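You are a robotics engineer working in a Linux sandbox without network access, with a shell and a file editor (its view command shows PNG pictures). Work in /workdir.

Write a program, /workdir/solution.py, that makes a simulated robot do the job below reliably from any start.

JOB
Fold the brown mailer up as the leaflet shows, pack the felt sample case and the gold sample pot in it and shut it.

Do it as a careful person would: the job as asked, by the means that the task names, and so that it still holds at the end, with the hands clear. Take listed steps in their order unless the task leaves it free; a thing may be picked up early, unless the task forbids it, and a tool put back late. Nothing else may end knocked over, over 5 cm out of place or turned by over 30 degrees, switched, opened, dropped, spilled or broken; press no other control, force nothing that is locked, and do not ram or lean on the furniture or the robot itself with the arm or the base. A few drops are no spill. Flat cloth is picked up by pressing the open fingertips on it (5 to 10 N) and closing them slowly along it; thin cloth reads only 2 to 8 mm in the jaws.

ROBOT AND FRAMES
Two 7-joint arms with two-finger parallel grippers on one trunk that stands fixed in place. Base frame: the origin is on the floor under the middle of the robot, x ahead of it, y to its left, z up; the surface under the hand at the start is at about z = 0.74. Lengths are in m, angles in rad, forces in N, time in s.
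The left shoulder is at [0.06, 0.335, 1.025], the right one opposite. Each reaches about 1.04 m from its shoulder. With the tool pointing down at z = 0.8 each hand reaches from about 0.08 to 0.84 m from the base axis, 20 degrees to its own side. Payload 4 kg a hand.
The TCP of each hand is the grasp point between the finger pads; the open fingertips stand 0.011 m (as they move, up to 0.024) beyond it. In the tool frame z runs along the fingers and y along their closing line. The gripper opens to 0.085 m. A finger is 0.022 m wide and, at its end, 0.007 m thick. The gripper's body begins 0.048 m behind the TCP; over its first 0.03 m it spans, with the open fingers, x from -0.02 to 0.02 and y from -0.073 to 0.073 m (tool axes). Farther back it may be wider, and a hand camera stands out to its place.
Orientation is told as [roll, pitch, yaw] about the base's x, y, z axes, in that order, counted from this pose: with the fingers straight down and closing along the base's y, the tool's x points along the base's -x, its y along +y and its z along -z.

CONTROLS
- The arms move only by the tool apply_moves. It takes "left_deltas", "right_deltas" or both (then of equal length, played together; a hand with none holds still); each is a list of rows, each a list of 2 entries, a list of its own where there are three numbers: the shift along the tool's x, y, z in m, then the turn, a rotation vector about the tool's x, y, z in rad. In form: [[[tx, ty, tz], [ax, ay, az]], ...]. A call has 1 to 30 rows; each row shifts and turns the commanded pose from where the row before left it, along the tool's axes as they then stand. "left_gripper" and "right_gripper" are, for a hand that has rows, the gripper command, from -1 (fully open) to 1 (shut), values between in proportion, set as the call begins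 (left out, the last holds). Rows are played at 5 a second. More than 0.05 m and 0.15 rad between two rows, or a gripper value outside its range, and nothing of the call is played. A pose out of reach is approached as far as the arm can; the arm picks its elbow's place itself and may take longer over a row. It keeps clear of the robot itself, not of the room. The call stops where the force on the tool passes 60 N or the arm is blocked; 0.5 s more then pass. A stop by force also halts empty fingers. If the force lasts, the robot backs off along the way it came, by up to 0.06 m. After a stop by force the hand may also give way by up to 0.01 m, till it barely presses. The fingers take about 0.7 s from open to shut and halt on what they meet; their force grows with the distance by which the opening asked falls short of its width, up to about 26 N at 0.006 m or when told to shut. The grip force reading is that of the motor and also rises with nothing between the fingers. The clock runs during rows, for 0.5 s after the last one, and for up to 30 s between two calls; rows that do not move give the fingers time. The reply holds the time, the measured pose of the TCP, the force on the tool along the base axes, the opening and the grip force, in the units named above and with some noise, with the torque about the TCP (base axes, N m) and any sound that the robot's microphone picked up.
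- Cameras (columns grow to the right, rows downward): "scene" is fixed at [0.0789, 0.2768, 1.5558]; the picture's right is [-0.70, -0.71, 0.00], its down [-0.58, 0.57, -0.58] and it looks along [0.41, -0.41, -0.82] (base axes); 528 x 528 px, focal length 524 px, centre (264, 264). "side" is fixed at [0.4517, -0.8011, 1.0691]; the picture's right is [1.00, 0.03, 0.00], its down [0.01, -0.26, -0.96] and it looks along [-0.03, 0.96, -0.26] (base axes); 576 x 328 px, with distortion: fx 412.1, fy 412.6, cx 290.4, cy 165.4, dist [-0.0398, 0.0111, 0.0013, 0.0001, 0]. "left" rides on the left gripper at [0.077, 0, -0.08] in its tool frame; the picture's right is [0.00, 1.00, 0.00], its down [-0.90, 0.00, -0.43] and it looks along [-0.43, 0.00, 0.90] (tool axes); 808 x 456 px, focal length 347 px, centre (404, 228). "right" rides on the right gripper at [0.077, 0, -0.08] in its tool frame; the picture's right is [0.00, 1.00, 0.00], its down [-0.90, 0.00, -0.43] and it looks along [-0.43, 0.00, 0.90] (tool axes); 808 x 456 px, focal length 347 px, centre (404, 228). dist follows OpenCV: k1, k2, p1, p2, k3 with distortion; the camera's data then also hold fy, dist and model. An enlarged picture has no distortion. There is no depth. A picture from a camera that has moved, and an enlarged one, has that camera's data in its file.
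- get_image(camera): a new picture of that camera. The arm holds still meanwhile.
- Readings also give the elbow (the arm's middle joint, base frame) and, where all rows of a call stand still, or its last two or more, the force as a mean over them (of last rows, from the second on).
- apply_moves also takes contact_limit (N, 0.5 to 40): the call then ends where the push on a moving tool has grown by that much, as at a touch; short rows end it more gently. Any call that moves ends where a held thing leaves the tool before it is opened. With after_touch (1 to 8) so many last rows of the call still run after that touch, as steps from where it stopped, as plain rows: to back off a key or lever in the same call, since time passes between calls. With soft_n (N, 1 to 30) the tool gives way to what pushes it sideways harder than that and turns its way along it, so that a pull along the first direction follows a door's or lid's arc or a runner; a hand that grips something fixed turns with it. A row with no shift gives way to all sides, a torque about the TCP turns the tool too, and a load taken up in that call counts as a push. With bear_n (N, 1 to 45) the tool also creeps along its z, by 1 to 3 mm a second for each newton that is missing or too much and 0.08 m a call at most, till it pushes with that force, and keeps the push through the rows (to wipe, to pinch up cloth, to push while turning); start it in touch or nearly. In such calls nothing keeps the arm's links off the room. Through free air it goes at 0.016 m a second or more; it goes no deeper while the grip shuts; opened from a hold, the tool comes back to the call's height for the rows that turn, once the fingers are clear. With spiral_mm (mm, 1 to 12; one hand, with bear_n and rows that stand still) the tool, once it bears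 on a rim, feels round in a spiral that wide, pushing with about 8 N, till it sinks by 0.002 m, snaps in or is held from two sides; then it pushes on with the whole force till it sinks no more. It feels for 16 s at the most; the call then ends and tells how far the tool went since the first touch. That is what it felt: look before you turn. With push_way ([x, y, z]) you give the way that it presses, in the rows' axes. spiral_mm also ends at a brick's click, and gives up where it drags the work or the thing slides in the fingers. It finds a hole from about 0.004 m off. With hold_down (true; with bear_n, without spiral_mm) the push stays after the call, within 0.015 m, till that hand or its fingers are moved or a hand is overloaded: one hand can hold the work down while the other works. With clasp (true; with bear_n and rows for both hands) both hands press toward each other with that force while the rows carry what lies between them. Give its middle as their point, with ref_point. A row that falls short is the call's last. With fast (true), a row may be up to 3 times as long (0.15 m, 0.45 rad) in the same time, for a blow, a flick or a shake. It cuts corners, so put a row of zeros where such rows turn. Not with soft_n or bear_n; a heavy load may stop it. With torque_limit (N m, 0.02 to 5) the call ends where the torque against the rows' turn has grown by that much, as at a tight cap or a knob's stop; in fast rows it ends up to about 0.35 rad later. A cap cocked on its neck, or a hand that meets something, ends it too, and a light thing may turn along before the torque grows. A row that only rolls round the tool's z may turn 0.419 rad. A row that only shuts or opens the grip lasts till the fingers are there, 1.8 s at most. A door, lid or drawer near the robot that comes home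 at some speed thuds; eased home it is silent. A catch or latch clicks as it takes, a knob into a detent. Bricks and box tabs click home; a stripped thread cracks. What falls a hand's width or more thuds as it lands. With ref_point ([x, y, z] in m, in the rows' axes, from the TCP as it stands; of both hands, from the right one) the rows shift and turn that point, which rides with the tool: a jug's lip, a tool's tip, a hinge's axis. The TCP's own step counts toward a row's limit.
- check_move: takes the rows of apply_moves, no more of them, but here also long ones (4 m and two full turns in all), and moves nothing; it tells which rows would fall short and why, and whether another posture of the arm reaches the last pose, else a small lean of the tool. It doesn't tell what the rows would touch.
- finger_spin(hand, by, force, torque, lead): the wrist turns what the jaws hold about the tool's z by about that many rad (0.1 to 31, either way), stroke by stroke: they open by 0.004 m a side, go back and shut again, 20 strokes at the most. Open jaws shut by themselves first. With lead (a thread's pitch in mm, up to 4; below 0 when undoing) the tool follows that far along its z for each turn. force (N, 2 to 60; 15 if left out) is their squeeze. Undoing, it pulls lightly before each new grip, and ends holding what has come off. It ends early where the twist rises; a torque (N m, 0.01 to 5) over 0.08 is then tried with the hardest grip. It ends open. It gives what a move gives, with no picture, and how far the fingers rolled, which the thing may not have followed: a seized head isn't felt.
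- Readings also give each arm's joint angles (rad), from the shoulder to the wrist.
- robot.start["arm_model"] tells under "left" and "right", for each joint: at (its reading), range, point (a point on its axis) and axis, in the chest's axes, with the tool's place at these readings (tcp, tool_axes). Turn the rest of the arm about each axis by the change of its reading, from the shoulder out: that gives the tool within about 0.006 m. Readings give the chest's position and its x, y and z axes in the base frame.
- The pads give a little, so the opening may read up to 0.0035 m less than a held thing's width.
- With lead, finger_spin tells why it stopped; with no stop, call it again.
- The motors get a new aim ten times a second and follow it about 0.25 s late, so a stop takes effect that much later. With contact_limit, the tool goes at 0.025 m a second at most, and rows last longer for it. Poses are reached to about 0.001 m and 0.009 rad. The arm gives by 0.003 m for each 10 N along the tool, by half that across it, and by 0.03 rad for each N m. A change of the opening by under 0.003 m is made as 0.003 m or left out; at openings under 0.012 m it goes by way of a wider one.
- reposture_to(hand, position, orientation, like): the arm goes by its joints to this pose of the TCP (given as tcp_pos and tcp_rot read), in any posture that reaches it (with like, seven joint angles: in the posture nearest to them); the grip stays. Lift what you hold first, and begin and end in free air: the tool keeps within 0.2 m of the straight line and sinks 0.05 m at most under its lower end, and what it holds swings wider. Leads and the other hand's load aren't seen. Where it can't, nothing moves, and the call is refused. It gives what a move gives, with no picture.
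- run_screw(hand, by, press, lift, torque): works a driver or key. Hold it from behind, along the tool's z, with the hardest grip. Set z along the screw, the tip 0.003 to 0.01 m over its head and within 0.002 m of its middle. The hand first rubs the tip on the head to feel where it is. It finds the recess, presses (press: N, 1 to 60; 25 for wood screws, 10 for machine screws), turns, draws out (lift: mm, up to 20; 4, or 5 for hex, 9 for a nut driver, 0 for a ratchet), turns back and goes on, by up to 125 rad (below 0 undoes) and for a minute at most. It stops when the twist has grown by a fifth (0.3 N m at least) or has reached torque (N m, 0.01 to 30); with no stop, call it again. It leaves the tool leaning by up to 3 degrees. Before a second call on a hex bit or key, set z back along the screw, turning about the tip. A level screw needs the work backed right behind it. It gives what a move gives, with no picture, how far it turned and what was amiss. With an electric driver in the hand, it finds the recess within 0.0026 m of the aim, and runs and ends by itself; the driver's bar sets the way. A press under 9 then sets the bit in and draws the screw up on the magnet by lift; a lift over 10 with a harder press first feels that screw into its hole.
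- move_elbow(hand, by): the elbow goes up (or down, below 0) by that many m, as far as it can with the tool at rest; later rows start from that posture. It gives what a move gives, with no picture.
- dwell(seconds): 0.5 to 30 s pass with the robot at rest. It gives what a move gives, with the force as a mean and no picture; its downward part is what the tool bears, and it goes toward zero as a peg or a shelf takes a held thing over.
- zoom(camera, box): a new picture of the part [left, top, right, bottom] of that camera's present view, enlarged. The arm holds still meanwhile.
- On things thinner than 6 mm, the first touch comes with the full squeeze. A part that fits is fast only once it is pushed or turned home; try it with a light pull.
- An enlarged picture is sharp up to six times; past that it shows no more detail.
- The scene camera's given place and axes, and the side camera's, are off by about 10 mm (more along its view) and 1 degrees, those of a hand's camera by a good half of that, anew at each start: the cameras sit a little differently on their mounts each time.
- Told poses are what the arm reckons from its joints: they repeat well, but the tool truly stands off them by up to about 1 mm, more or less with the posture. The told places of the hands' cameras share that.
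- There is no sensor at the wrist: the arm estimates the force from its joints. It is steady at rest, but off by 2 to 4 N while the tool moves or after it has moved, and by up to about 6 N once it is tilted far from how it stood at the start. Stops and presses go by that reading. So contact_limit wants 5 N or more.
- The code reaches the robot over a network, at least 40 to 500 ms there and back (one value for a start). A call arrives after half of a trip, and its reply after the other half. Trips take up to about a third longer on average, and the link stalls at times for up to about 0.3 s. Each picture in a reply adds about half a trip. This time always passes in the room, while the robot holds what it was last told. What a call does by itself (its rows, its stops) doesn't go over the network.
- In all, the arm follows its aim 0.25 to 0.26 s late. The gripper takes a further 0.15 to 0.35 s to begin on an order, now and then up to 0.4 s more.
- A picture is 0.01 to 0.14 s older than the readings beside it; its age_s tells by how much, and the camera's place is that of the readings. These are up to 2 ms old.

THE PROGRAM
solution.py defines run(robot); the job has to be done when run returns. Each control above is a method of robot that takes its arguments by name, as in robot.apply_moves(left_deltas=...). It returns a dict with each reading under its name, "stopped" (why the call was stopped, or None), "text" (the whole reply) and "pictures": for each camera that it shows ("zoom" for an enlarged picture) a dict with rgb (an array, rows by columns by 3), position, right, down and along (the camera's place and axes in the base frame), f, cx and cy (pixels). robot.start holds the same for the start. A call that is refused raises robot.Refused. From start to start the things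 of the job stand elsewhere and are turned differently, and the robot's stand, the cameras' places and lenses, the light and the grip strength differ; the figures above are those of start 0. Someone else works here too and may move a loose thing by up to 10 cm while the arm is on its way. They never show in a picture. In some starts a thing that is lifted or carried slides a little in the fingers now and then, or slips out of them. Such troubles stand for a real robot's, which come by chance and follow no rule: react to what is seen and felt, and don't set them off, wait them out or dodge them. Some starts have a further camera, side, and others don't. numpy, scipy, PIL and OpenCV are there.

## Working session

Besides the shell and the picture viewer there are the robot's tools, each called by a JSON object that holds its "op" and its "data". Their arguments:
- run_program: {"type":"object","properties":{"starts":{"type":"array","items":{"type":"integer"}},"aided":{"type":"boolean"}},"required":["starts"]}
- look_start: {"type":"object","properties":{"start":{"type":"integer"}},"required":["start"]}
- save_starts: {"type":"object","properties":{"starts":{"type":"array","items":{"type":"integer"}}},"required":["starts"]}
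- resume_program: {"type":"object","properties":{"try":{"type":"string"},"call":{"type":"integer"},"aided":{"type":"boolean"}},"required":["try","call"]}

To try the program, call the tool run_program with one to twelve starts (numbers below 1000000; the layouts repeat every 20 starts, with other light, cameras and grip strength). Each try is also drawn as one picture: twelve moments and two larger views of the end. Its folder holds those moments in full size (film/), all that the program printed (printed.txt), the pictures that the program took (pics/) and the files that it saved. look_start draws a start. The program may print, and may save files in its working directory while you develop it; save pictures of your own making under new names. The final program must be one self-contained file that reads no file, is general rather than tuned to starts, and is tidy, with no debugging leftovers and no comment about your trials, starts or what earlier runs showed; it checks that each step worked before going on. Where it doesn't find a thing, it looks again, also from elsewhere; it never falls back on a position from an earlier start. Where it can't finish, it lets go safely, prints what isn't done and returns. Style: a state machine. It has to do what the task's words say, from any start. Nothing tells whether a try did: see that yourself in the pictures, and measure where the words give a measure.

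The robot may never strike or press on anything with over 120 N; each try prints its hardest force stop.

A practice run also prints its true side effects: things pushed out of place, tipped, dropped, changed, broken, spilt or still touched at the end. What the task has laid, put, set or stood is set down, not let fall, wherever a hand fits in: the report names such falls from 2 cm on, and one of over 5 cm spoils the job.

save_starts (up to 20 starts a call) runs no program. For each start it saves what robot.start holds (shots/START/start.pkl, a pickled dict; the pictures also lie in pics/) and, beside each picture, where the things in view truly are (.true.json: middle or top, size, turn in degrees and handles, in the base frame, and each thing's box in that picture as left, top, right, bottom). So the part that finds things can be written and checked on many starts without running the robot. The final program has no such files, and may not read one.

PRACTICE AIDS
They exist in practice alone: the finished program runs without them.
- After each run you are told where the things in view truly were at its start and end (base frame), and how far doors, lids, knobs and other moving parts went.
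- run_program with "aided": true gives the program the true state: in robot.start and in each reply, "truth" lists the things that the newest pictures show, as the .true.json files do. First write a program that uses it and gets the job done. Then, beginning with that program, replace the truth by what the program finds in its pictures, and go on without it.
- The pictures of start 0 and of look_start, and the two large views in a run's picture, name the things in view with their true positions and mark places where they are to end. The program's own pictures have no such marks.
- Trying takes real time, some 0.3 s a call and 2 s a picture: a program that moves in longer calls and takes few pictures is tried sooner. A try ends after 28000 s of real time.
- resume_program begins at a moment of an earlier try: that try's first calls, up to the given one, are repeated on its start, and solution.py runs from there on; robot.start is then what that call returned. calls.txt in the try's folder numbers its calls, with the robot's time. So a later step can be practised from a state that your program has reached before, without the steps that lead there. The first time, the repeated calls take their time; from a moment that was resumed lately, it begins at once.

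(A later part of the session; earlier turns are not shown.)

```bash
cd /workdir && ls -la dev && cat dev/motion.py
```

```text
total 168
drwxr-xr-x 2 agent agent  4096 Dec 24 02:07 .
drwxr-xr-x 7 agent agent  4096 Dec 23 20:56 ..
-rw-r--r-- 1 agent agent  3598 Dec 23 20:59 base.py
-rw-r--r-- 1 agent agent  1238 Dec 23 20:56 e1.py
-rw-r--r-- 1 agent agent   904 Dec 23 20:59 e2.py
-rw-r--r-- 1 agent agent  1291 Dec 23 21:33 e3.py
-rw-r--r-- 1 agent agent  1264 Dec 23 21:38 e4.py
-rw-r--r-- 1 agent agent 14634 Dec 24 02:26 fold.py
-rw-r--r-- 1 agent agent  1355 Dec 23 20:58 geo.py
-rw-r--r-- 1 agent agent  1202 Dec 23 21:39 handpics.py
-rw-r--r-- 1 agent agent  2042 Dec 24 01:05 ik.py
-rw-r--r-- 1 agent agent  2236 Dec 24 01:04 k1.py
-rw-r--r-- 1 agent agent  1570 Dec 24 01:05 k2.py
-rw-r--r-- 1 agent agent   907 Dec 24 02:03 k3.py
-rw-r--r-- 1 agent agent   256 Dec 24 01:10 l1.py
-rw-r--r-- 1 agent agent   243 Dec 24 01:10 l2.py
-rw-r--r-- 1 agent agent   217 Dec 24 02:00 l3.py
-rw-r--r-- 1 agent agent   207 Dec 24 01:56 l4.py
-rw-r--r-- 1 agent agent   449 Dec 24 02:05 l5.py
-rw-r--r-- 1 agent agent   398 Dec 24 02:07 l6.py
-rw-r--r-- 1 agent agent  1139 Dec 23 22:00 lay.py
-rw-r--r-- 1 agent agent  1143 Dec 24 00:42 lrun.py
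-rw-r--r-- 1 agent agent 16758 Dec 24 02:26 lsim.py
-rw-r--r-- 1 agent agent  9831 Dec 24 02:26 motion.py
-rw-r--r-- 1 agent agent  4342 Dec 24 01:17 real.py
-rw-r--r-- 1 agent agent  1158 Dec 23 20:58 rect.py
-rw-r--r-- 1 agent agent  1163 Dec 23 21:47 rect2.py
-rw-r--r-- 1 agent agent   689 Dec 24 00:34 seat.py
-rw-r--r-- 1 agent agent  1853 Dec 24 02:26 seq.py
-rw-r--r-- 1 agent agent   449 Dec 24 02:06 t1.py
-rw-r--r-- 1 agent agent   608 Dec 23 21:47 true_poses.npy
-rw-r--r-- 1 agent agent  1054 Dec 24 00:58 wall.py
import re

import cv2
import numpy as np
from scipy.spatial.transform import Rotation

FINGERS_DOWN = np.diag([-1.0, 1.0, -1.0])
OPEN = 85.0
STIFFNESS = 2.1
ROLL = 18.0
ELBOW_IN = [0.8, 0.35, 0.4, 1.93, -0.17, 0.9, -0.32]


class Trouble(Exception):
    """A step did not go as it should."""


def sin(a):
    return np.sin(np.radians(a))


def cos(a):
    return np.cos(np.radians(a))


def turn(vector_deg):
    return Rotation.from_rotvec(np.array(vector_deg, float), degrees=True).as_matrix()


def leaning(lean):
    """The rotation that tips an upright hand's wrist toward +x and +y by these angles."""
    return turn([-lean[1], lean[0], 0])


def tip_length(width):
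    """How far the fingertips stand beyond the TCP at this opening."""
    return np.sqrt(57.5 ** 2 - (37 - (85.4 - width) / 2) ** 2) - 33


def tool_axes(pose):
    """A pose is x, y, z (mm), the bearing of the hand's camera and the hand's lean (degrees)."""
    return leaning(pose[4:6]) @ turn([0, 0, pose[3] + 180]) @ FINGERS_DOWN


class Frame:
    """A level frame on the table: origin (mm, base frame) and heading of its x axis."""

    def __init__(self, x, y, z, yaw):
        self.origin, self.yaw = np.array([x, y, z], float), yaw
        self.axes = turn([0, 0, yaw])

    def world(self, points):
        return self.origin + np.asarray(points, float) @ self.axes.T

    def local(self, points):
        return (np.asarray(points, float) - self.origin) @ self.axes


class Hand:
    """One gripper. Its moves are written for the right hand; the left one mirrors them."""

    def __init__(self, name):
        self.name, self.side = name, 1 if name == "right" else -1
        self.aim = np.array([0, 0, 0, -180.0, 0, 0])
        self.pose, self.force = self.aim.copy(), np.zeros(3)
        self.width = self.opening = OPEN

    def read(self, reply):
        axes = Rotation.from_euler("xyz", reply[self.name + "_tcp_rot"]).as_matrix()
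        up = axes[:, 2]
        lean = up[:2] * np.degrees(np.arctan2(np.hypot(*up[:2]), up[2])) / max(np.hypot(*up[:2]), 1e-9)
        level = leaning(lean).T @ axes
        spin = np.degrees(np.arctan2(level[1, 0], level[0, 0])) - 180
        spin += 360 * round((self.aim[3] - spin) / 360)
        self.pose = np.array([*np.array(reply[self.name + "_tcp_pos"]) * 1000, spin, *lean])
        self.force = np.array(reply[self.name + "_ft_force"])
        self.opening = reply[self.name + "_gripper_width"] * 1000

    def place(self, frame, at, spin, lean=(0, 0), ref=(0, 0, 0), width=None):
        """The pose that puts the point `ref` (from between the fingertips, hand upright) at `at`."""
        flip = np.array([self.side, 1, 1])
        lean = np.array(lean) * flip[:2]
        spin = spin if self.side > 0 else -180 - spin
        reach = np.array(ref) * flip - [0, 0, tip_length(self.width if width is None else width)]
        tcp = frame.world(np.array(at) * flip - leaning(lean) @ reach)
        return np.array([*tcp, spin + frame.yaw, *(frame.axes[:2, :2] @ lean)])

    def shifted(self, x=0, y=0, z=0):
        return self.aim + [x, y, z, 0, 0, 0]

    @staticmethod
    def pushing(pose, force):
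        """What to command so that a hand held at this pose pushes with this force (N, base axes)."""
        axes = tool_axes(pose)
        return pose + [*(axes @ (axes.T @ force / [1.5, 1.5, 2.4])), 0, 0, 0]

    def spun(self, frame, spin):
        pose = self.aim.copy()
        pose[3] = self.place(frame, (0, 0, 0), spin)[3]
        return pose

    def drawn_back(self, by):
        return self.shifted(*(-by * tool_axes(self.aim)[:, 2]))


class Arms:
    """Plays paths of poses as rows and keeps track of what was commanded."""

    def __init__(self, robot):
        self.robot, self.clicks = robot, 0
        self.left, self.right = Hand("left"), Hand("right")
        self.hands = self.left, self.right
        self.take(robot.start if "left_tcp_pos" in robot.start else robot.dwell(seconds=0.5))
        for hand in self.hands:
            hand.aim, hand.width = hand.pose.copy(), min(hand.opening, OPEN)

    def other(self, hand):
        return self.left if hand is self.right else self.right

    def take(self, reply):
        self.reply = reply
        self.clicks += sum(line.count("click") for line in reply["text"].splitlines() if line.startswith("heard"))
        for hand in self.hands:
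            hand.read(reply)

    @staticmethod
    def steps(start, poses, step, swing):
        path = []
        for pose in poses:
            change = pose - start
            angle = Rotation.from_matrix(tool_axes(start).T @ tool_axes(pose)).magnitude()
            angle = max(np.degrees(angle), abs(change[3]) + 0.3 * np.hypot(*change[4:]))
            only_rolls = not change[[0, 1, 2, 4, 5]].any()
            n = int(max(np.linalg.norm(change[:3]) / step, angle / (ROLL if only_rolls else swing))) + 1
            path += [start + change * (i + 1) / n for i in range(n)]
            start = pose
        return path

    def move(self, paths, widths=None, step=45.0, swing=7.5, **options):
        """paths: hand -> pose or poses; widths: hand -> opening, set as the move begins."""
        widths = dict(widths or {})
        paths = {**{hand: hand.aim for hand in widths}, **paths}
        paths = {h: self.steps(h.aim, np.reshape(p, (-1, 6)), step, swing) for h, p in paths.items()}
        count = max(len(path) for path in paths.values())
        for hand, width in widths.items():
            count = max(count, 1 + int(abs(width - hand.width) / 25))
        for path in paths.values():
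            path += [path[-1]] * (count - len(path))
        first = 0
        while first < count:
            call = dict(options)
            for hand, path in paths.items():
                rows = []
                for pose in path[first:first + 30]:
                    axes = tool_axes(hand.aim)
                    rows.append([(axes.T @ (pose - hand.aim)[:3] / 1000).tolist(),
                                 Rotation.from_matrix(axes.T @ tool_axes(pose)).as_rotvec().tolist()])
                    hand.aim = pose
                call[hand.name + "_deltas"] = rows
                if hand in widths:
                    hand.width = widths.pop(hand)
                    call[hand.name + "_gripper"] = float(np.clip(1 - 2 * hand.width / OPEN, -1, 1))
            self.take(self.robot.apply_moves(**call))
            stop, text = self.reply["stopped"], self.reply["text"]
            short = [hand for hand in paths if f"{hand.name} hand out of reach" in text]
            for hand in self.hands if stop else short:
                hand.aim = hand.pose.copy()
            if short and max(np.linalg.norm((h.pose - paths[h][first:first + 30][-1])[:3]) for h in short) > 4 and not stop:
                raise Trouble(f"the {short[0].name} hand does not reach")
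            if not stop:
                first += 30
            elif "left the tool" in stop:
                done = first + int(re.search(r"stopped in row (\d+)", text).group(1)) - 1
                return self.move({h: path[done:] for h, path in paths.items()}, None, step * 1.05, swing * 1.05, **options)
            elif "contact_limit" in options and "passed its limit" not in stop:
                return False
            else:
                raise Trouble(stop)
        return True

    def touch(self, hand, depth=20.0, limit=6.0):
        """Lowers the hand till it touches; tells whether it did."""
        return not self.move({hand: hand.shifted(z=-depth)}, step=3.0, contact_limit=limit)

    def bear(self, hand, force, path=None, **options):
        """Presses straight down with this force, through the path and on after it."""
        way = (tool_axes(hand.aim).T @ [0, 0, -1]).tolist()
        self.move({hand: [hand.aim] * 3 if path is None else path}, bear_n=force, hold_down=True,
                  push_way=way, **options)

    def press_to(self, hand, goal, limit=47.0):
        """Makes up for the arm's give till the hand is at the goal or pushes with the limit."""
        for _ in range(5):
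            miss = (goal - hand.pose)[:3]
            room = (limit - np.linalg.norm(hand.force)) / STIFFNESS
            size = np.linalg.norm(miss)
            if size < 1.2 or room < 1.5:
                break
            self.move({hand: hand.shifted(*(miss * min(1.4, room / size)))}, step=4)
        return np.linalg.norm((goal - hand.pose)[:3])

    def ease_off(self, hand, by=35.0):
        """Takes a pressing hand up into free air, where its readings tell its commanded pose again."""
        self.travel({hand: hand.shifted(z=by)}, step=15)

    def travel(self, paths, widths=None, **options):
        """A move that ends in free air, where the readings tell the commanded pose again."""
        goals = {hand: np.reshape(poses, (-1, 6))[-1] for hand, poses in paths.items()}
        self.move(paths, widths, **options)
        for _ in range(2):
            missed = {hand: goal for hand, goal in goals.items() if np.linalg.norm((hand.pose - goal)[:3]) > 1.8}
            if not missed:
                return True
            for hand in missed:
                hand.aim = hand.pose.copy()
            self.move(missed)
        return all(np.linalg.norm((hand.pose - goal)[:3]) < 4 for hand, goal in goals.items())

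    def tuck_elbow(self):
        """Swings the left elbow inward, which keeps it off the room's wall at that side."""
        self.take(self.robot.reposture_to(hand="left", position=self.reply["left_tcp_pos"],
                                          orientation=self.reply["left_tcp_rot"], like=ELBOW_IN))
        self.left.aim = self.left.pose.copy()

    def raise_elbow(self):
        """Raises the left elbow as far as it goes, which keeps it off that wall where it can't swing in."""
        self.take(self.robot.move_elbow(hand="left", by=0.15))
```

```bash
cd /workdir && cat dev/fold.py dev/seq.py dev/real.py dev/t1.py
```

```text
# ---------------------------------------------------------------- folding
# The mailer's frame: x along the front wall, y toward the lid, z up from the table (mm).

CARD = 2.8
HALF_X, HALF_Y, WALL, LID = 93.2, 56.5, 59.2, 109.3
FRONT, INWARD, BACK, OUTWARD = -90, -180, -270, -360      # where a hand's camera stands


class Flap:
    """A panel that lies flat beyond a crease: a point of the crease, the way out, its length."""

    def __init__(self, crease, outward, length=0.0):
        self.crease, self.outward, self.length = np.array(crease, float), np.array(outward, float), length

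    def point(self, angle, radius, below=CARD / 2):
        """A point of its underside when it is raised by this angle."""
        out = radius * cos(angle) + below * sin(angle)
        return np.array([*(self.crease + out * self.outward), CARD / 2 + radius * sin(angle) - below * cos(angle)])


class Folder:
    """The moves that fold the mailer."""

    def __init__(self, arms):
        self.arms = arms
        self.frame = None

    def note(self, tag):
        pass

    def at(self, hand, *where, **more):
        return hand.place(self.frame, *where, **more)

    def park(self, spins):
        """Takes hands to their sides of the mailer and rolls them there."""
        paths = {}
        for hand, spin in spins.items():
            spot, near = (self.at(hand, at, spin, width=0) for at in ((200, -60, 150), (115, -75, 160)))
            facing_front = abs(hand.aim[3] - self.at(hand, (0, 0, 0), FRONT)[3]) < 45
            if spin == FRONT:
                paths[hand] = [np.r_[near[:3], hand.aim[3], 0, 0], near]
            elif facing_front:
                paths[hand] = [np.r_[near[:3], hand.aim[3], 0, 0], near, spot]
            else:
                paths[hand] = [np.r_[spot[:3], hand.aim[3], 0, 0], spot]
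        self.arms.travel(paths)

    def hold(self, hand, spot, spin, lean, width, force=32):
        """Presses the blank on the table with the fingertips."""
        above = self.at(hand, (spot[0], spot[1] + 0.3 * min(lean[1], 0) * 4, 95), spin, lean, width=width)
        self.arms.travel({hand: [above, self.at(hand, (*spot, 16), spin, lean, width=width)]}, {hand: width})
        self.arms.touch(hand, 25)
        self.arms.bear(hand, force)

    def hold_base(self, hand, spot=(28, -10), lean=(12, -3)):
        self.hold(hand, spot, FRONT, lean, 0)

    def slide(self, frames, spots):
        """Both hands press a fingertip on the blank and take it along through these frames."""
        def pose(hand, frame, z):
            level = Frame(*frame.world((*spots[hand], 0)), -90)
            return hand.place(level, (0, 0, z), OUTWARD, (6, 0), width=0)
        hands = self.arms.hands
        self.arms.travel({h: [pose(h, self.frame, z) for z in (110, 14)] for h in hands}, {h: 0 for h in hands})
        heights = {}
        for hand in hands:
            self.arms.touch(hand)
            heights[hand] = hand.pose[2] - pose(hand, self.frame, 0)[2]
        self.arms.move({h: pose(h, self.frame, heights[h] - 5) for h in hands}, step=5)
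        self.arms.move({h: [pose(h, frame, heights[h] - 5) for frame in frames] for h in hands}, step=14)
        self.note("slid")
        self.arms.travel({h: [h.shifted(z=12), h.shifted(z=110)] for h in hands})

    def lift(self, hand, flap, spin, width, lean):
        """Presses a finger pad against the flap's edge and swings the edge off the table."""
        def pose(a, radius):
            return self.at(hand, flap.point(a, radius), spin, lean * flap.outward, (*(width / 2 * flap.outward), 0), width=width)
        for push in (9.5, 12, 14.5):
            start = pose(0, flap.length + 7)
            self.arms.travel({hand: [start + [0, 0, z, 0, 0, 0] for z in (75, 12)]}, {hand: width})
            touched = self.arms.touch(hand, 16)
            level = np.array([0, 0, hand.aim[2] - 0.5 - start[2] if touched else -1.5, 0, 0, 0])
            arc = [pose(a, flap.length - push * min(1, 0.5 + a / 16)) + level for a in (0, 2, 5, 8, 14, *np.linspace(22, 68, 6))]
            self.arms.move({hand: [start + level] + arc}, step=7)
            self.note("lifted")
            lifted = np.linalg.norm((hand.pose - hand.aim)[:3]) > 3.2
            self.arms.move({hand: [pose(a, flap.length + 8) for a in (60, 45)]}, step=20)
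            if lifted:
                return
        raise Trouble("a flap does not come off the table")

    def crease(self, hand, pose, start):
        """Pushes a wall nearly flat on the base, so that it springs back to upright."""
        self.arms.move({hand: [pose(a) for a in (*range(start, 151, 15), 163)]}, step=12)
        self.arms.press_to(hand, pose(163))
        self.note("creased")
        self.arms.move({hand: [pose(a) for a in (140, 115, 90, 70)]}, step=20)

    def loosen_front(self, hand):
        self.lift(hand, Flap((28, -HALF_Y), (0, -1), 58.6), OUTWARD, OPEN, 4)
        self.arms.move({hand: hand.shifted(z=45)})

    def fork(self, hand, flap, spin, grip):
        """Brings one finger under a flap that stands ajar, sets the flap upright and pinches it."""
        def pose(out, z):
            return self.at(hand, (*(flap.crease + out * flap.outward), z), spin, 12 * flap.outward, (*(30 * flap.outward), 0), width=60)
        self.arms.move({hand: [pose(flap.length + 9, 45), pose(flap.length + 4, 6)]}, {hand: 60})
        self.arms.move({hand: [pose(flap.length - 13, 14), pose(flap.length - 24, 20)]}, step=8)
        self.arms.move({hand: grip}, {hand: 0}, step=5)
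        self.note("pinched")

    def swing_lid(self, hand, holder):
        tuck = Flap((20, HALF_Y + WALL + LID), (0, 1), 52.5)
        self.lift(hand, tuck, OUTWARD, OPEN, 4)

        def grip(back, tip, pull=0):
            root = Flap((20, HALF_Y), (0, 1)).point(back, WALL + LID + pull, 0)
            return self.at(hand, root + [0, 22 * cos(back + tip), 22 * sin(back + tip)], OUTWARD,
                           (0, 90 - back - tip), width=CARD)
        self.fork(hand, tuck, OUTWARD, grip(0, 78))
        self.arms.ease_off(holder, 45)
        self.arms.move({holder: self.at(holder, (185, 0, 40), OUTWARD, (14, 0), width=50)}, {holder: 50})
        self.hold(holder, (185, 0), OUTWARD, (14, 0), 50)
        self.arms.move({hand: [grip(b, 78 - 0.8 * b, min(b / 15, 3)) for b in range(10, 131, 10)]}, step=25)
        self.note("swung")
        self.arms.move({hand: [grip(b, 0.6 * (85 - b), 0) for b in (115, 100, 80, 64)]}, step=25)
        self.arms.move({}, {hand: 40})
        self.arms.move({hand: hand.drawn_back(60)})
        self.note("let go")

    def back_wall(self, hand):
        def pose(at, lean):
            return self.at(hand, at, BACK, (0, lean), (0, -11, 0), width=0)
        flap = Flap((-10, HALF_Y), (0, 1))
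        self.arms.move({hand: [pose((60, 200, 260), 10), pose((0, 170, 100), 25), pose((-10, 135, 36), 30)]}, {hand: 0})
        self.note("behind")
        self.crease(hand, lambda a: pose(flap.point(a, 48), np.interp(a, (90, 150), (28, 10))), 60)
        self.arms.travel({hand: [pose((0, 130, 60), 25), pose((215, 125, 120), 10), self.at(hand, (225, 0, 150), BACK, width=0)]})

    def front_wall(self, hand):
        def pose(at):
            return self.at(hand, at, OUTWARD, (10, -6), (0, 6.7, 0), width=0)
        flap = Flap((32, -HALF_Y), (0, -1), 58.6)
        self.arms.travel({hand: [pose((60, -132, 95)), pose((32, -128, 8))]}, {hand: 0})
        self.note("behind")
        self.arms.move({hand: pose((32, -108, 8))}, step=12)
        self.crease(hand, lambda a: pose(flap.point(a, 48)), 30)
        self.arms.travel({hand: pose((32, -100, 95))})

    def sweep_ear(self, hand, way, spin, low, angles, outward, backward):
        """Sweeps an ear inward, pushing low and sliding upward, so that its wall does not tip over."""
        self.arms.move({hand: [
            self.at(hand, (90 + 38 * cos(a), way * (HALF_Y - 38 * sin(a)), low + np.interp(a, (0, 120), (0, 12))), spin,
                    (np.interp(a, angles, outward), np.interp(a, angles, backward)), width=0)
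            for a in range(-75, 121, 15)]}, step=15)
        self.note("ear")

    def back_ear(self, hand):
        def pose(at, lean):
            return self.at(hand, at, OUTWARD, lean, width=0)
        self.arms.travel({hand: [pose((150, -70, 95), (15, 0)), pose((165, 10, 50), (30, 0)), pose((152, 112, 16), (30, 14)),
                                 pose((98, 116, 11), (12, 24))]}, {hand: 0})
        self.sweep_ear(hand, 1, OUTWARD, 11, (-75, -40, -15, 10, 45, 90), (10, 16, 27, 32, 34, 36), (24, 24, 16, 4, -10, -22))
        self.arms.move({hand: [pose((100, 10, 23), (36, -22)), pose((160, -20, 70), (10, -10))]})

    def front_ear(self, hand):
        def pose(at, lean):
            return self.at(hand, at, BACK, lean, width=0)
        self.arms.travel({hand: [pose((160, -60, 95), (8, -10)), pose((110, -118, 95), (6, -6)), pose((94, -114, 9), (6, -8))]}, {hand: 0})
        self.sweep_ear(hand, -1, BACK, 7, (-45, 0, 90), (6, 12, 22), (-8, -10, -16))
        self.arms.move({hand: [pose((100, -12, 19), (20, -16)), pose((160, -20, 70), (8, -12))]})

    def raise_side(self, hand):
        """Pulls the outer wall up by the inner one, then clamps the narrow top strip and breaks its crease."""
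        outer, inner = Flap((HALF_X, -12), (1, 0)), Flap((159.1, -12), (1, 0), 57.2)

        def grip(angle, radius, up, lean=0, inward=0):
            at = outer.point(angle, radius, 0) + up * np.array([sin(lean), 0, cos(lean)]) - [inward, 0, 0]
            return self.at(hand, at, BACK, (lean, np.interp(angle, (0, 45), (-4, -10))), width=CARD)
        self.lift(hand, inner, BACK, OPEN, 4)
        self.fork(hand, inner, BACK, grip(0, 66, 27))
        self.arms.move({hand: [grip(a, 66, 27 - a / 45, max(0, a - 60) * 0.6) for a in range(15, 91, 15)]}, step=15)
        self.note("raised")
        self.arms.move({hand: grip(90, 66, 25, 18, 9)}, {hand: 8}, step=4)
        self.arms.move({hand: [grip(90, 66, 9, 18, 6), grip(90, 59.1, 2.5, 6, 3.5)]}, step=6)
        self.arms.move({hand: [grip(90, 59.1, 2.5, 4)] * 4}, {hand: 0})
        self.note("regrip")
        self.arms.move({hand: [grip(a, 59.1, 2.5, -0.15 * (90 - a)) for a in range(78, 17, -12)]}, step=10)
        self.note("bent")
        self.arms.move({hand: [hand.aim] * 2 + [grip(50, 59.1, 25), grip(55, 59.1, 75)]}, {hand: 40}, step=20)

    def roll_side(self, hand):
        """The inner finger rolls the inner wall over and down while the outer one backs the outer wall."""
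        self.arms.move({hand: self.at(hand, (205, -12, 115), BACK, (18, 0), width=48)}, {hand: 48})
        for inner, outer in (((186, 62), (231, 44)), ((150, 72), (193, 52)), ((112, 82), (154, 60)), ((78, 73), (120, 49)),
                             ((58, 66), (99, 42)), ((57, 56), (96, 42)), ((66, 38), (95, 34)), ((76, 26), (95, 26)),
                             ((82.5, 20), (95.5, 20))):
            self.astride(hand, inner, outer)
            self.note("roll")

    def astride(self, hand, inner, outer):
        """Puts one fingertip inside the side wall and one outside it, each at its (x, z)."""
        gap = np.subtract(outer, inner)
        width, (x, z) = np.hypot(*gap), np.add(inner, outer) / 2
        lean = np.degrees(np.arctan2(-gap[1], gap[0]))
        tilt = min(0, -20 + 0.4 * lean + 0.2 * max(x - 90, 0))
        self.arms.move({hand: self.at(hand, (x, -15, z), BACK, (lean, tilt), width=width)}, {hand: width}, step=10)

    def seat_tabs(self, hand, helper):
        """One hand keeps the inner wall upright while the other presses the wall's top till the tabs click."""
        def press(x, z):
            return self.at(helper, (-x, 28, z), FRONT, (np.interp(x, (-20, 70), (20, PRESS_LEAN)), -14), (7, 0, -1), width=0)

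        def cage(width, command=None):
            self.arms.move({hand: [self.at(hand, (89.5, -15, 20), BACK, (0, -20), width=width)] * 3},
                           {hand: width if command is None else command})
        self.arms.clicks = 0
        self.arms.ease_off(helper, 45)
        self.arms.travel({helper: [press(-20, 75), press(25, 88), press(70, 82), press(PRESS_X, 78), press(PRESS_X, 71)]})
        self.arms.touch(helper, 14)
        for force in (26, 32, 38, 38):
            self.arms.bear(helper, force)
            self.note("press")
            cage(9.6, 0)
            self.note("shut")
            if self.arms.clicks:
                break
            cage(13)
        self.arms.ease_off(helper, 25)
        self.arms.travel({helper: [press(70, 88), press(25, 95), press(-20, 110)]})
        cage(26)
        self.arms.travel({hand: [hand.shifted(z=55), self.at(hand, (140, -30, 120), BACK, (5, -15), width=0)]})
        self.note("free")

    def beside_lid(self, hand, x, y, z, width):
        """A hand that comes from the side, with its front finger's pad edge at (x, y) from the upright lid."""
        return self.at(hand, (x, HALF_Y + y, z), WING_SPIN, (WING_LEAN, 0), (0, -width / 2, 0), width=width)

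    def pinch_lid(self, hand):
        self.arms.travel({hand: [self.beside_lid(hand, x, -35, 128, 70) for x in (170, 75)]}, {hand: 70})
        self.arms.move({hand: self.beside_lid(hand, 66, -1.4, 128, CARD)}, {hand: 0}, step=45)

    def fold_wing(self, hand):
        def pose(x, y, width=48):
            return self.beside_lid(hand, x, y, 124, width)
        self.arms.travel({hand: [pose(175, 26), pose(112, 24)]}, {hand: 48})
        self.note("behind")
        self.arms.move({hand: [pose(114, 0), pose(106, -22), pose(86, -36), pose(66, -36), pose(52, -30)]}, step=10)
        self.note("swept")
        self.arms.move({hand: pose(50, -4, 5)}, {hand: 0}, step=45)
        self.arms.move({hand: [hand.aim] * 3})
        self.note("flat")

    def leave_wing(self, hand):
        def pose(x, y, width):
            return self.beside_lid(hand, x, y, 124, width)
        self.arms.move({hand: [pose(56, -30, 48), pose(80, -36, 48), pose(170, -30, 48)]}, {hand: 48}, step=15)
        self.note("left wing")

    def fold_tuck(self, hand):
        def pose(angle, radius=36):
            return self.beside_lid(hand, 55, 8 * cos(angle) - radius * sin(angle), 170 + radius * cos(angle) + 13 * sin(angle), 0)
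        self.arms.travel({hand: [self.beside_lid(hand, x, 30, 205, 0) for x in (170, 55)]}, {hand: 0})
        self.note("behind")
        self.arms.move({hand: [pose(a) for a in range(0, 106, 15)]}, step=12)
        self.note("tuck")
        self.arms.move({hand: [pose(70, 42), pose(30, 45), self.beside_lid(hand, 170, 0, 215, 0)]}, step=25)
        self.note("tuck rest")


WING_SPIN, WING_LEAN = -180, 72
PRESS_LEAN, PRESS_X = 42, 90


def between(a,b,n=8): return [Frame(*(a.origin+(b.origin-a.origin)*t),a.yaw+(b.yaw-a.yaw)*t) for t in np.linspace(0,1,n+1)[1:]]
def slide_to(f,locate,goal,spots):
    f.frame=locate()
    for _ in range(4):
        if np.linalg.norm(f.frame.origin-goal.origin)<15 and abs(f.frame.yaw-goal.yaw)<4: return
        far=Frame(*(goal.origin+GAIN*(goal.origin-f.frame.origin)),goal.yaw+2*GAIN*(goal.yaw-f.frame.yaw))
        f.slide(between(f.frame,far,4),spots); f.frame=locate()
def phase1(f,A,L,R,locate,xt,y):
    f.frame=Frame(xt+60,y,740,-90); f.park({L:OUTWARD,R:OUTWARD})
    slide_to(f,locate,Frame(xt,y,740,-90),{L:(-120,10),R:(120,10)})
    A.travel({L:f.at(L,(150,60,130),OUTWARD,(15,0)),R:f.at(R,(150,-60,130),OUTWARD,(0,0))})
    f.hold(L,(5,80),OUTWARD,(20,0),OPEN); f.frame=locate(); f.loosen_front(R)
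    A.travel({R:[f.at(R,(90,-60,110),OUTWARD,(0,0)),f.at(R,(90,220,110),OUTWARD,(0,0))]})
    f.swing_lid(R,L); f.back_wall(R); f.note('back')
    A.ease_off(L,45); f.park({L:OUTWARD,R:OUTWARD})
def phase2(f,A,L,R,locate,xw,y):
    slide_to(f,locate,Frame(xw,y,740,-90),{L:(-180,-15),R:(180,-15)})
    f.park({R:OUTWARD}); f.park({L:FRONT}); A.raise_elbow()
    f.hold_base(L,(50,21),(14,-17)); f.frame=locate(); f.front_wall(R); f.note('front')
    A.ease_off(L); f.hold_base(L,HOLD,HLEAN); f.frame=locate()
    f.back_ear(R); f.front_ear(R); f.note('ears')
def phase3(f,A,L,R,locate):
    f.frame=locate(); f.raise_side(R); f.roll_side(R); f.seat_tabs(R,L)
def phase4(f,A,L,R,locate):
    f.park({R:BACK}); f.park({L:BACK}); A.tuck_elbow(); f.park({L:OUTWARD}); f.park({R:FRONT}); f.frame=locate(); f.hold_base(R,HOLD,HLEAN); f.frame=locate()
    f.back_ear(L); f.front_ear(L); f.note('ears')
    f.frame=locate(); f.raise_side(L); f.roll_side(L); f.seat_tabs(L,R)
GAIN=0.05 if 'Local' in globals() else 0.25
HOLD,HLEAN=(25,-10),(12,-3)


# ---- development helpers
from PIL import Image
from scipy.optimize import least_squares
SHORT={'front wall':'front','back wall':'back','lid':'lid','tuck flap':'tuck'}
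for _s in('left','right'):
    for _k,_v in {'front ear':'fe','back ear':'be','lid wing':'wing','outer wall':'out','wall top':'top','inner wall':'in'}.items(): SHORT[_s+' '+_k]=_s[0]+_v
class Spy:
    def __init__(s,robot): s.r=robot; s.start=robot.start; s.Refused=robot.Refused; s.n=0; s.elb=0
    def __getattr__(s,k):
        def call(**a):
            q=getattr(s.r,k)(**a); s.n+=1
            if 'left_elbow' in q: s.elb=max(s.elb,q['left_elbow'][1]*1000)
            if k in('apply_moves','reposture_to','dwell'):
                for l in q['text'].split('\n'):
                    if l.strip() and not l.startswith(('time','left_','right_','chest','left joints','right joints')) and 'as much as was asked' not in l and 'stops so far' not in l: print('  #',s.n,l[:200])
            return q
        return call
class Dev:
    def __init__(s,robot):
        s.robot=Spy(robot); s.arms=Arms(s.robot); s.imgs=[]; s.yaw=None; s.at=np.array([430,0,800.]); s.cams=['side' if 'side' in robot.start.get('pictures',{'side':0}) else 'scene']; s.half=170
        s.campics={}
        for h in s.arms.hands:
            est=-180-h.side*np.degrees(2.44-s.arms.reply[h.name+'_joint angles'][6]); h.aim[3]+=360*round((est-h.aim[3])/360); h.pose[3]=h.aim[3]
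    def cam(s,name):
        if name not in s.campics: s.campics[name]=s.robot.get_image(camera=name)['pictures'][name]
        return s.campics[name]
    def pic(s,name,tag=''):
        if name in('left','right'): q=s.robot.get_image(camera=name); im=q['pictures'][name]['rgb']
        else:
            c=s.cam(name); d=s.at/1000-c['position']; z=d@c['along']; u=d@c['right']/z*c['f']+c['cx']; v=d@c['down']/z*c['f']+c['cy']; h=s.half/1000/z*c['f']; H,W=c['rgb'].shape[:2]
            q=s.robot.zoom(camera=name,box=[max(0,int(u-h*1.25)),max(0,int(v-h)),min(W-1,int(u+h*1.25)),min(H-1,int(v+h))]); im=q['pictures']['zoom']['rgb']
        im=cv2.resize(im,(420,int(420*im.shape[0]/im.shape[1])),interpolation=cv2.INTER_AREA); im=np.clip(im*(130/np.median(im)),0,255).astype('uint8')
        cv2.putText(im,tag,(4,16),0,0.55,(255,0,0),2); s.imgs.append(im)
        return {t['name'].replace('brown mailer ',''):t for t in q.get('truth',[])}
    def note(s,tag):
        T={}
        for c in s.cams: T.update(s.pic(c,tag))
        s.T=T; b=T.get('brown mailer',{})
        print(f'{tag:9s} #{s.robot.n} t{s.arms.reply["time"]:.0f}',b.get('centre'),b.get('yaw'),b.get('tilt'),' '.join(f'{SHORT[k]}{t["now"]:.0f}' for k,t in sorted(T.items()) if k in SHORT and abs(t['now'])>2),
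              *[f'{h.name[0].upper()}{h.force.round().astype(int).tolist()}w{h.opening:.0f}e{(h.pose-h.aim)[:3].round().astype(int).tolist()}'.replace(' ','') for h in s.arms.hands],f'E{s.robot.elb:.0f}'); s.robot.elb=0
    def frame(s):
        T={}
        for c in {*s.cams,'scene'}:
            T.update({t['name'].replace('brown mailer ',''):t for t in s.robot.get_image(camera=c).get('truth',[])})
        b=T['brown mailer']; K={'front wall':(0,-56.5),'back wall':(0,56.5),'left outer wall':(-93.2,0),'right outer wall':(93.2,0)}
        for k,sg in(('left',-1),('right',1)):
            if abs(T.get(k+' outer wall',{}).get('now',9))<1: K[k+' wall top']=(sg*152.3,0); K[k+' inner wall']=(sg*159.1,0)
        def f(p):
            F=Frame(p[0],p[1],0,p[2]); e=[F.world([*v,0])[:2]-np.array(T[k]['pivot'][:2])*1000 for k,v in K.items() if k in T]
            return np.concatenate(e+[p[:2]-np.array(b['centre'][:2])*1000,[p[2]-b['yaw']]])
        p=least_squares(f,[b['centre'][0]*1000,b['centre'][1]*1000,b['yaw']]).x; print('frame',p.round(1)); s.at=np.array([p[0]+30,p[1],830]); s.T=T
        return Frame(p[0],p[1],740,p[2])
    def sheet(s,name='sheet.png',cols=4):
        if not s.imgs: return
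        H=max(i.shape[0] for i in s.imgs); f=[np.pad(i,((0,H-i.shape[0]),(0,0),(0,0))) for i in s.imgs]; f+=[f[0]*0]*(-len(f)%cols)
        Image.fromarray(np.vstack([np.hstack(f[i:i+cols]) for i in range(0,len(f),cols)])).save(name); s.imgs=[]
def run(robot):
    d=Dev(robot); f=Folder(d.arms); f.note=d.note
    try: trial(d,f,d.arms,*d.arms.hands)
    except Trouble as e: print('TROUBLE',e); d.note('trouble')
    finally: d.sheet()
def trial(d,f,A,L,R):
    d.half=200; F=d.frame(); pot=np.array(d.T['gold sample pot']['centre'])*1000
    even=F.origin[1]>-35; f.precrease=lambda h:(h.side>0)==even; print('precrease right',even)
    y=max(-55,pot[1]+(295 if 330<pot[0]<520 else 250))
    phase1(f,A,L,R,d.frame,345,y); d.sheet('s1.png')
    d.half=130
    phase2(f,A,L,R,d.frame,455,y); d.sheet('s2.png')
    phase3(f,A,L,R,d.frame); d.sheet('s3.png')
    phase4(f,A,L,R,d.frame)
```

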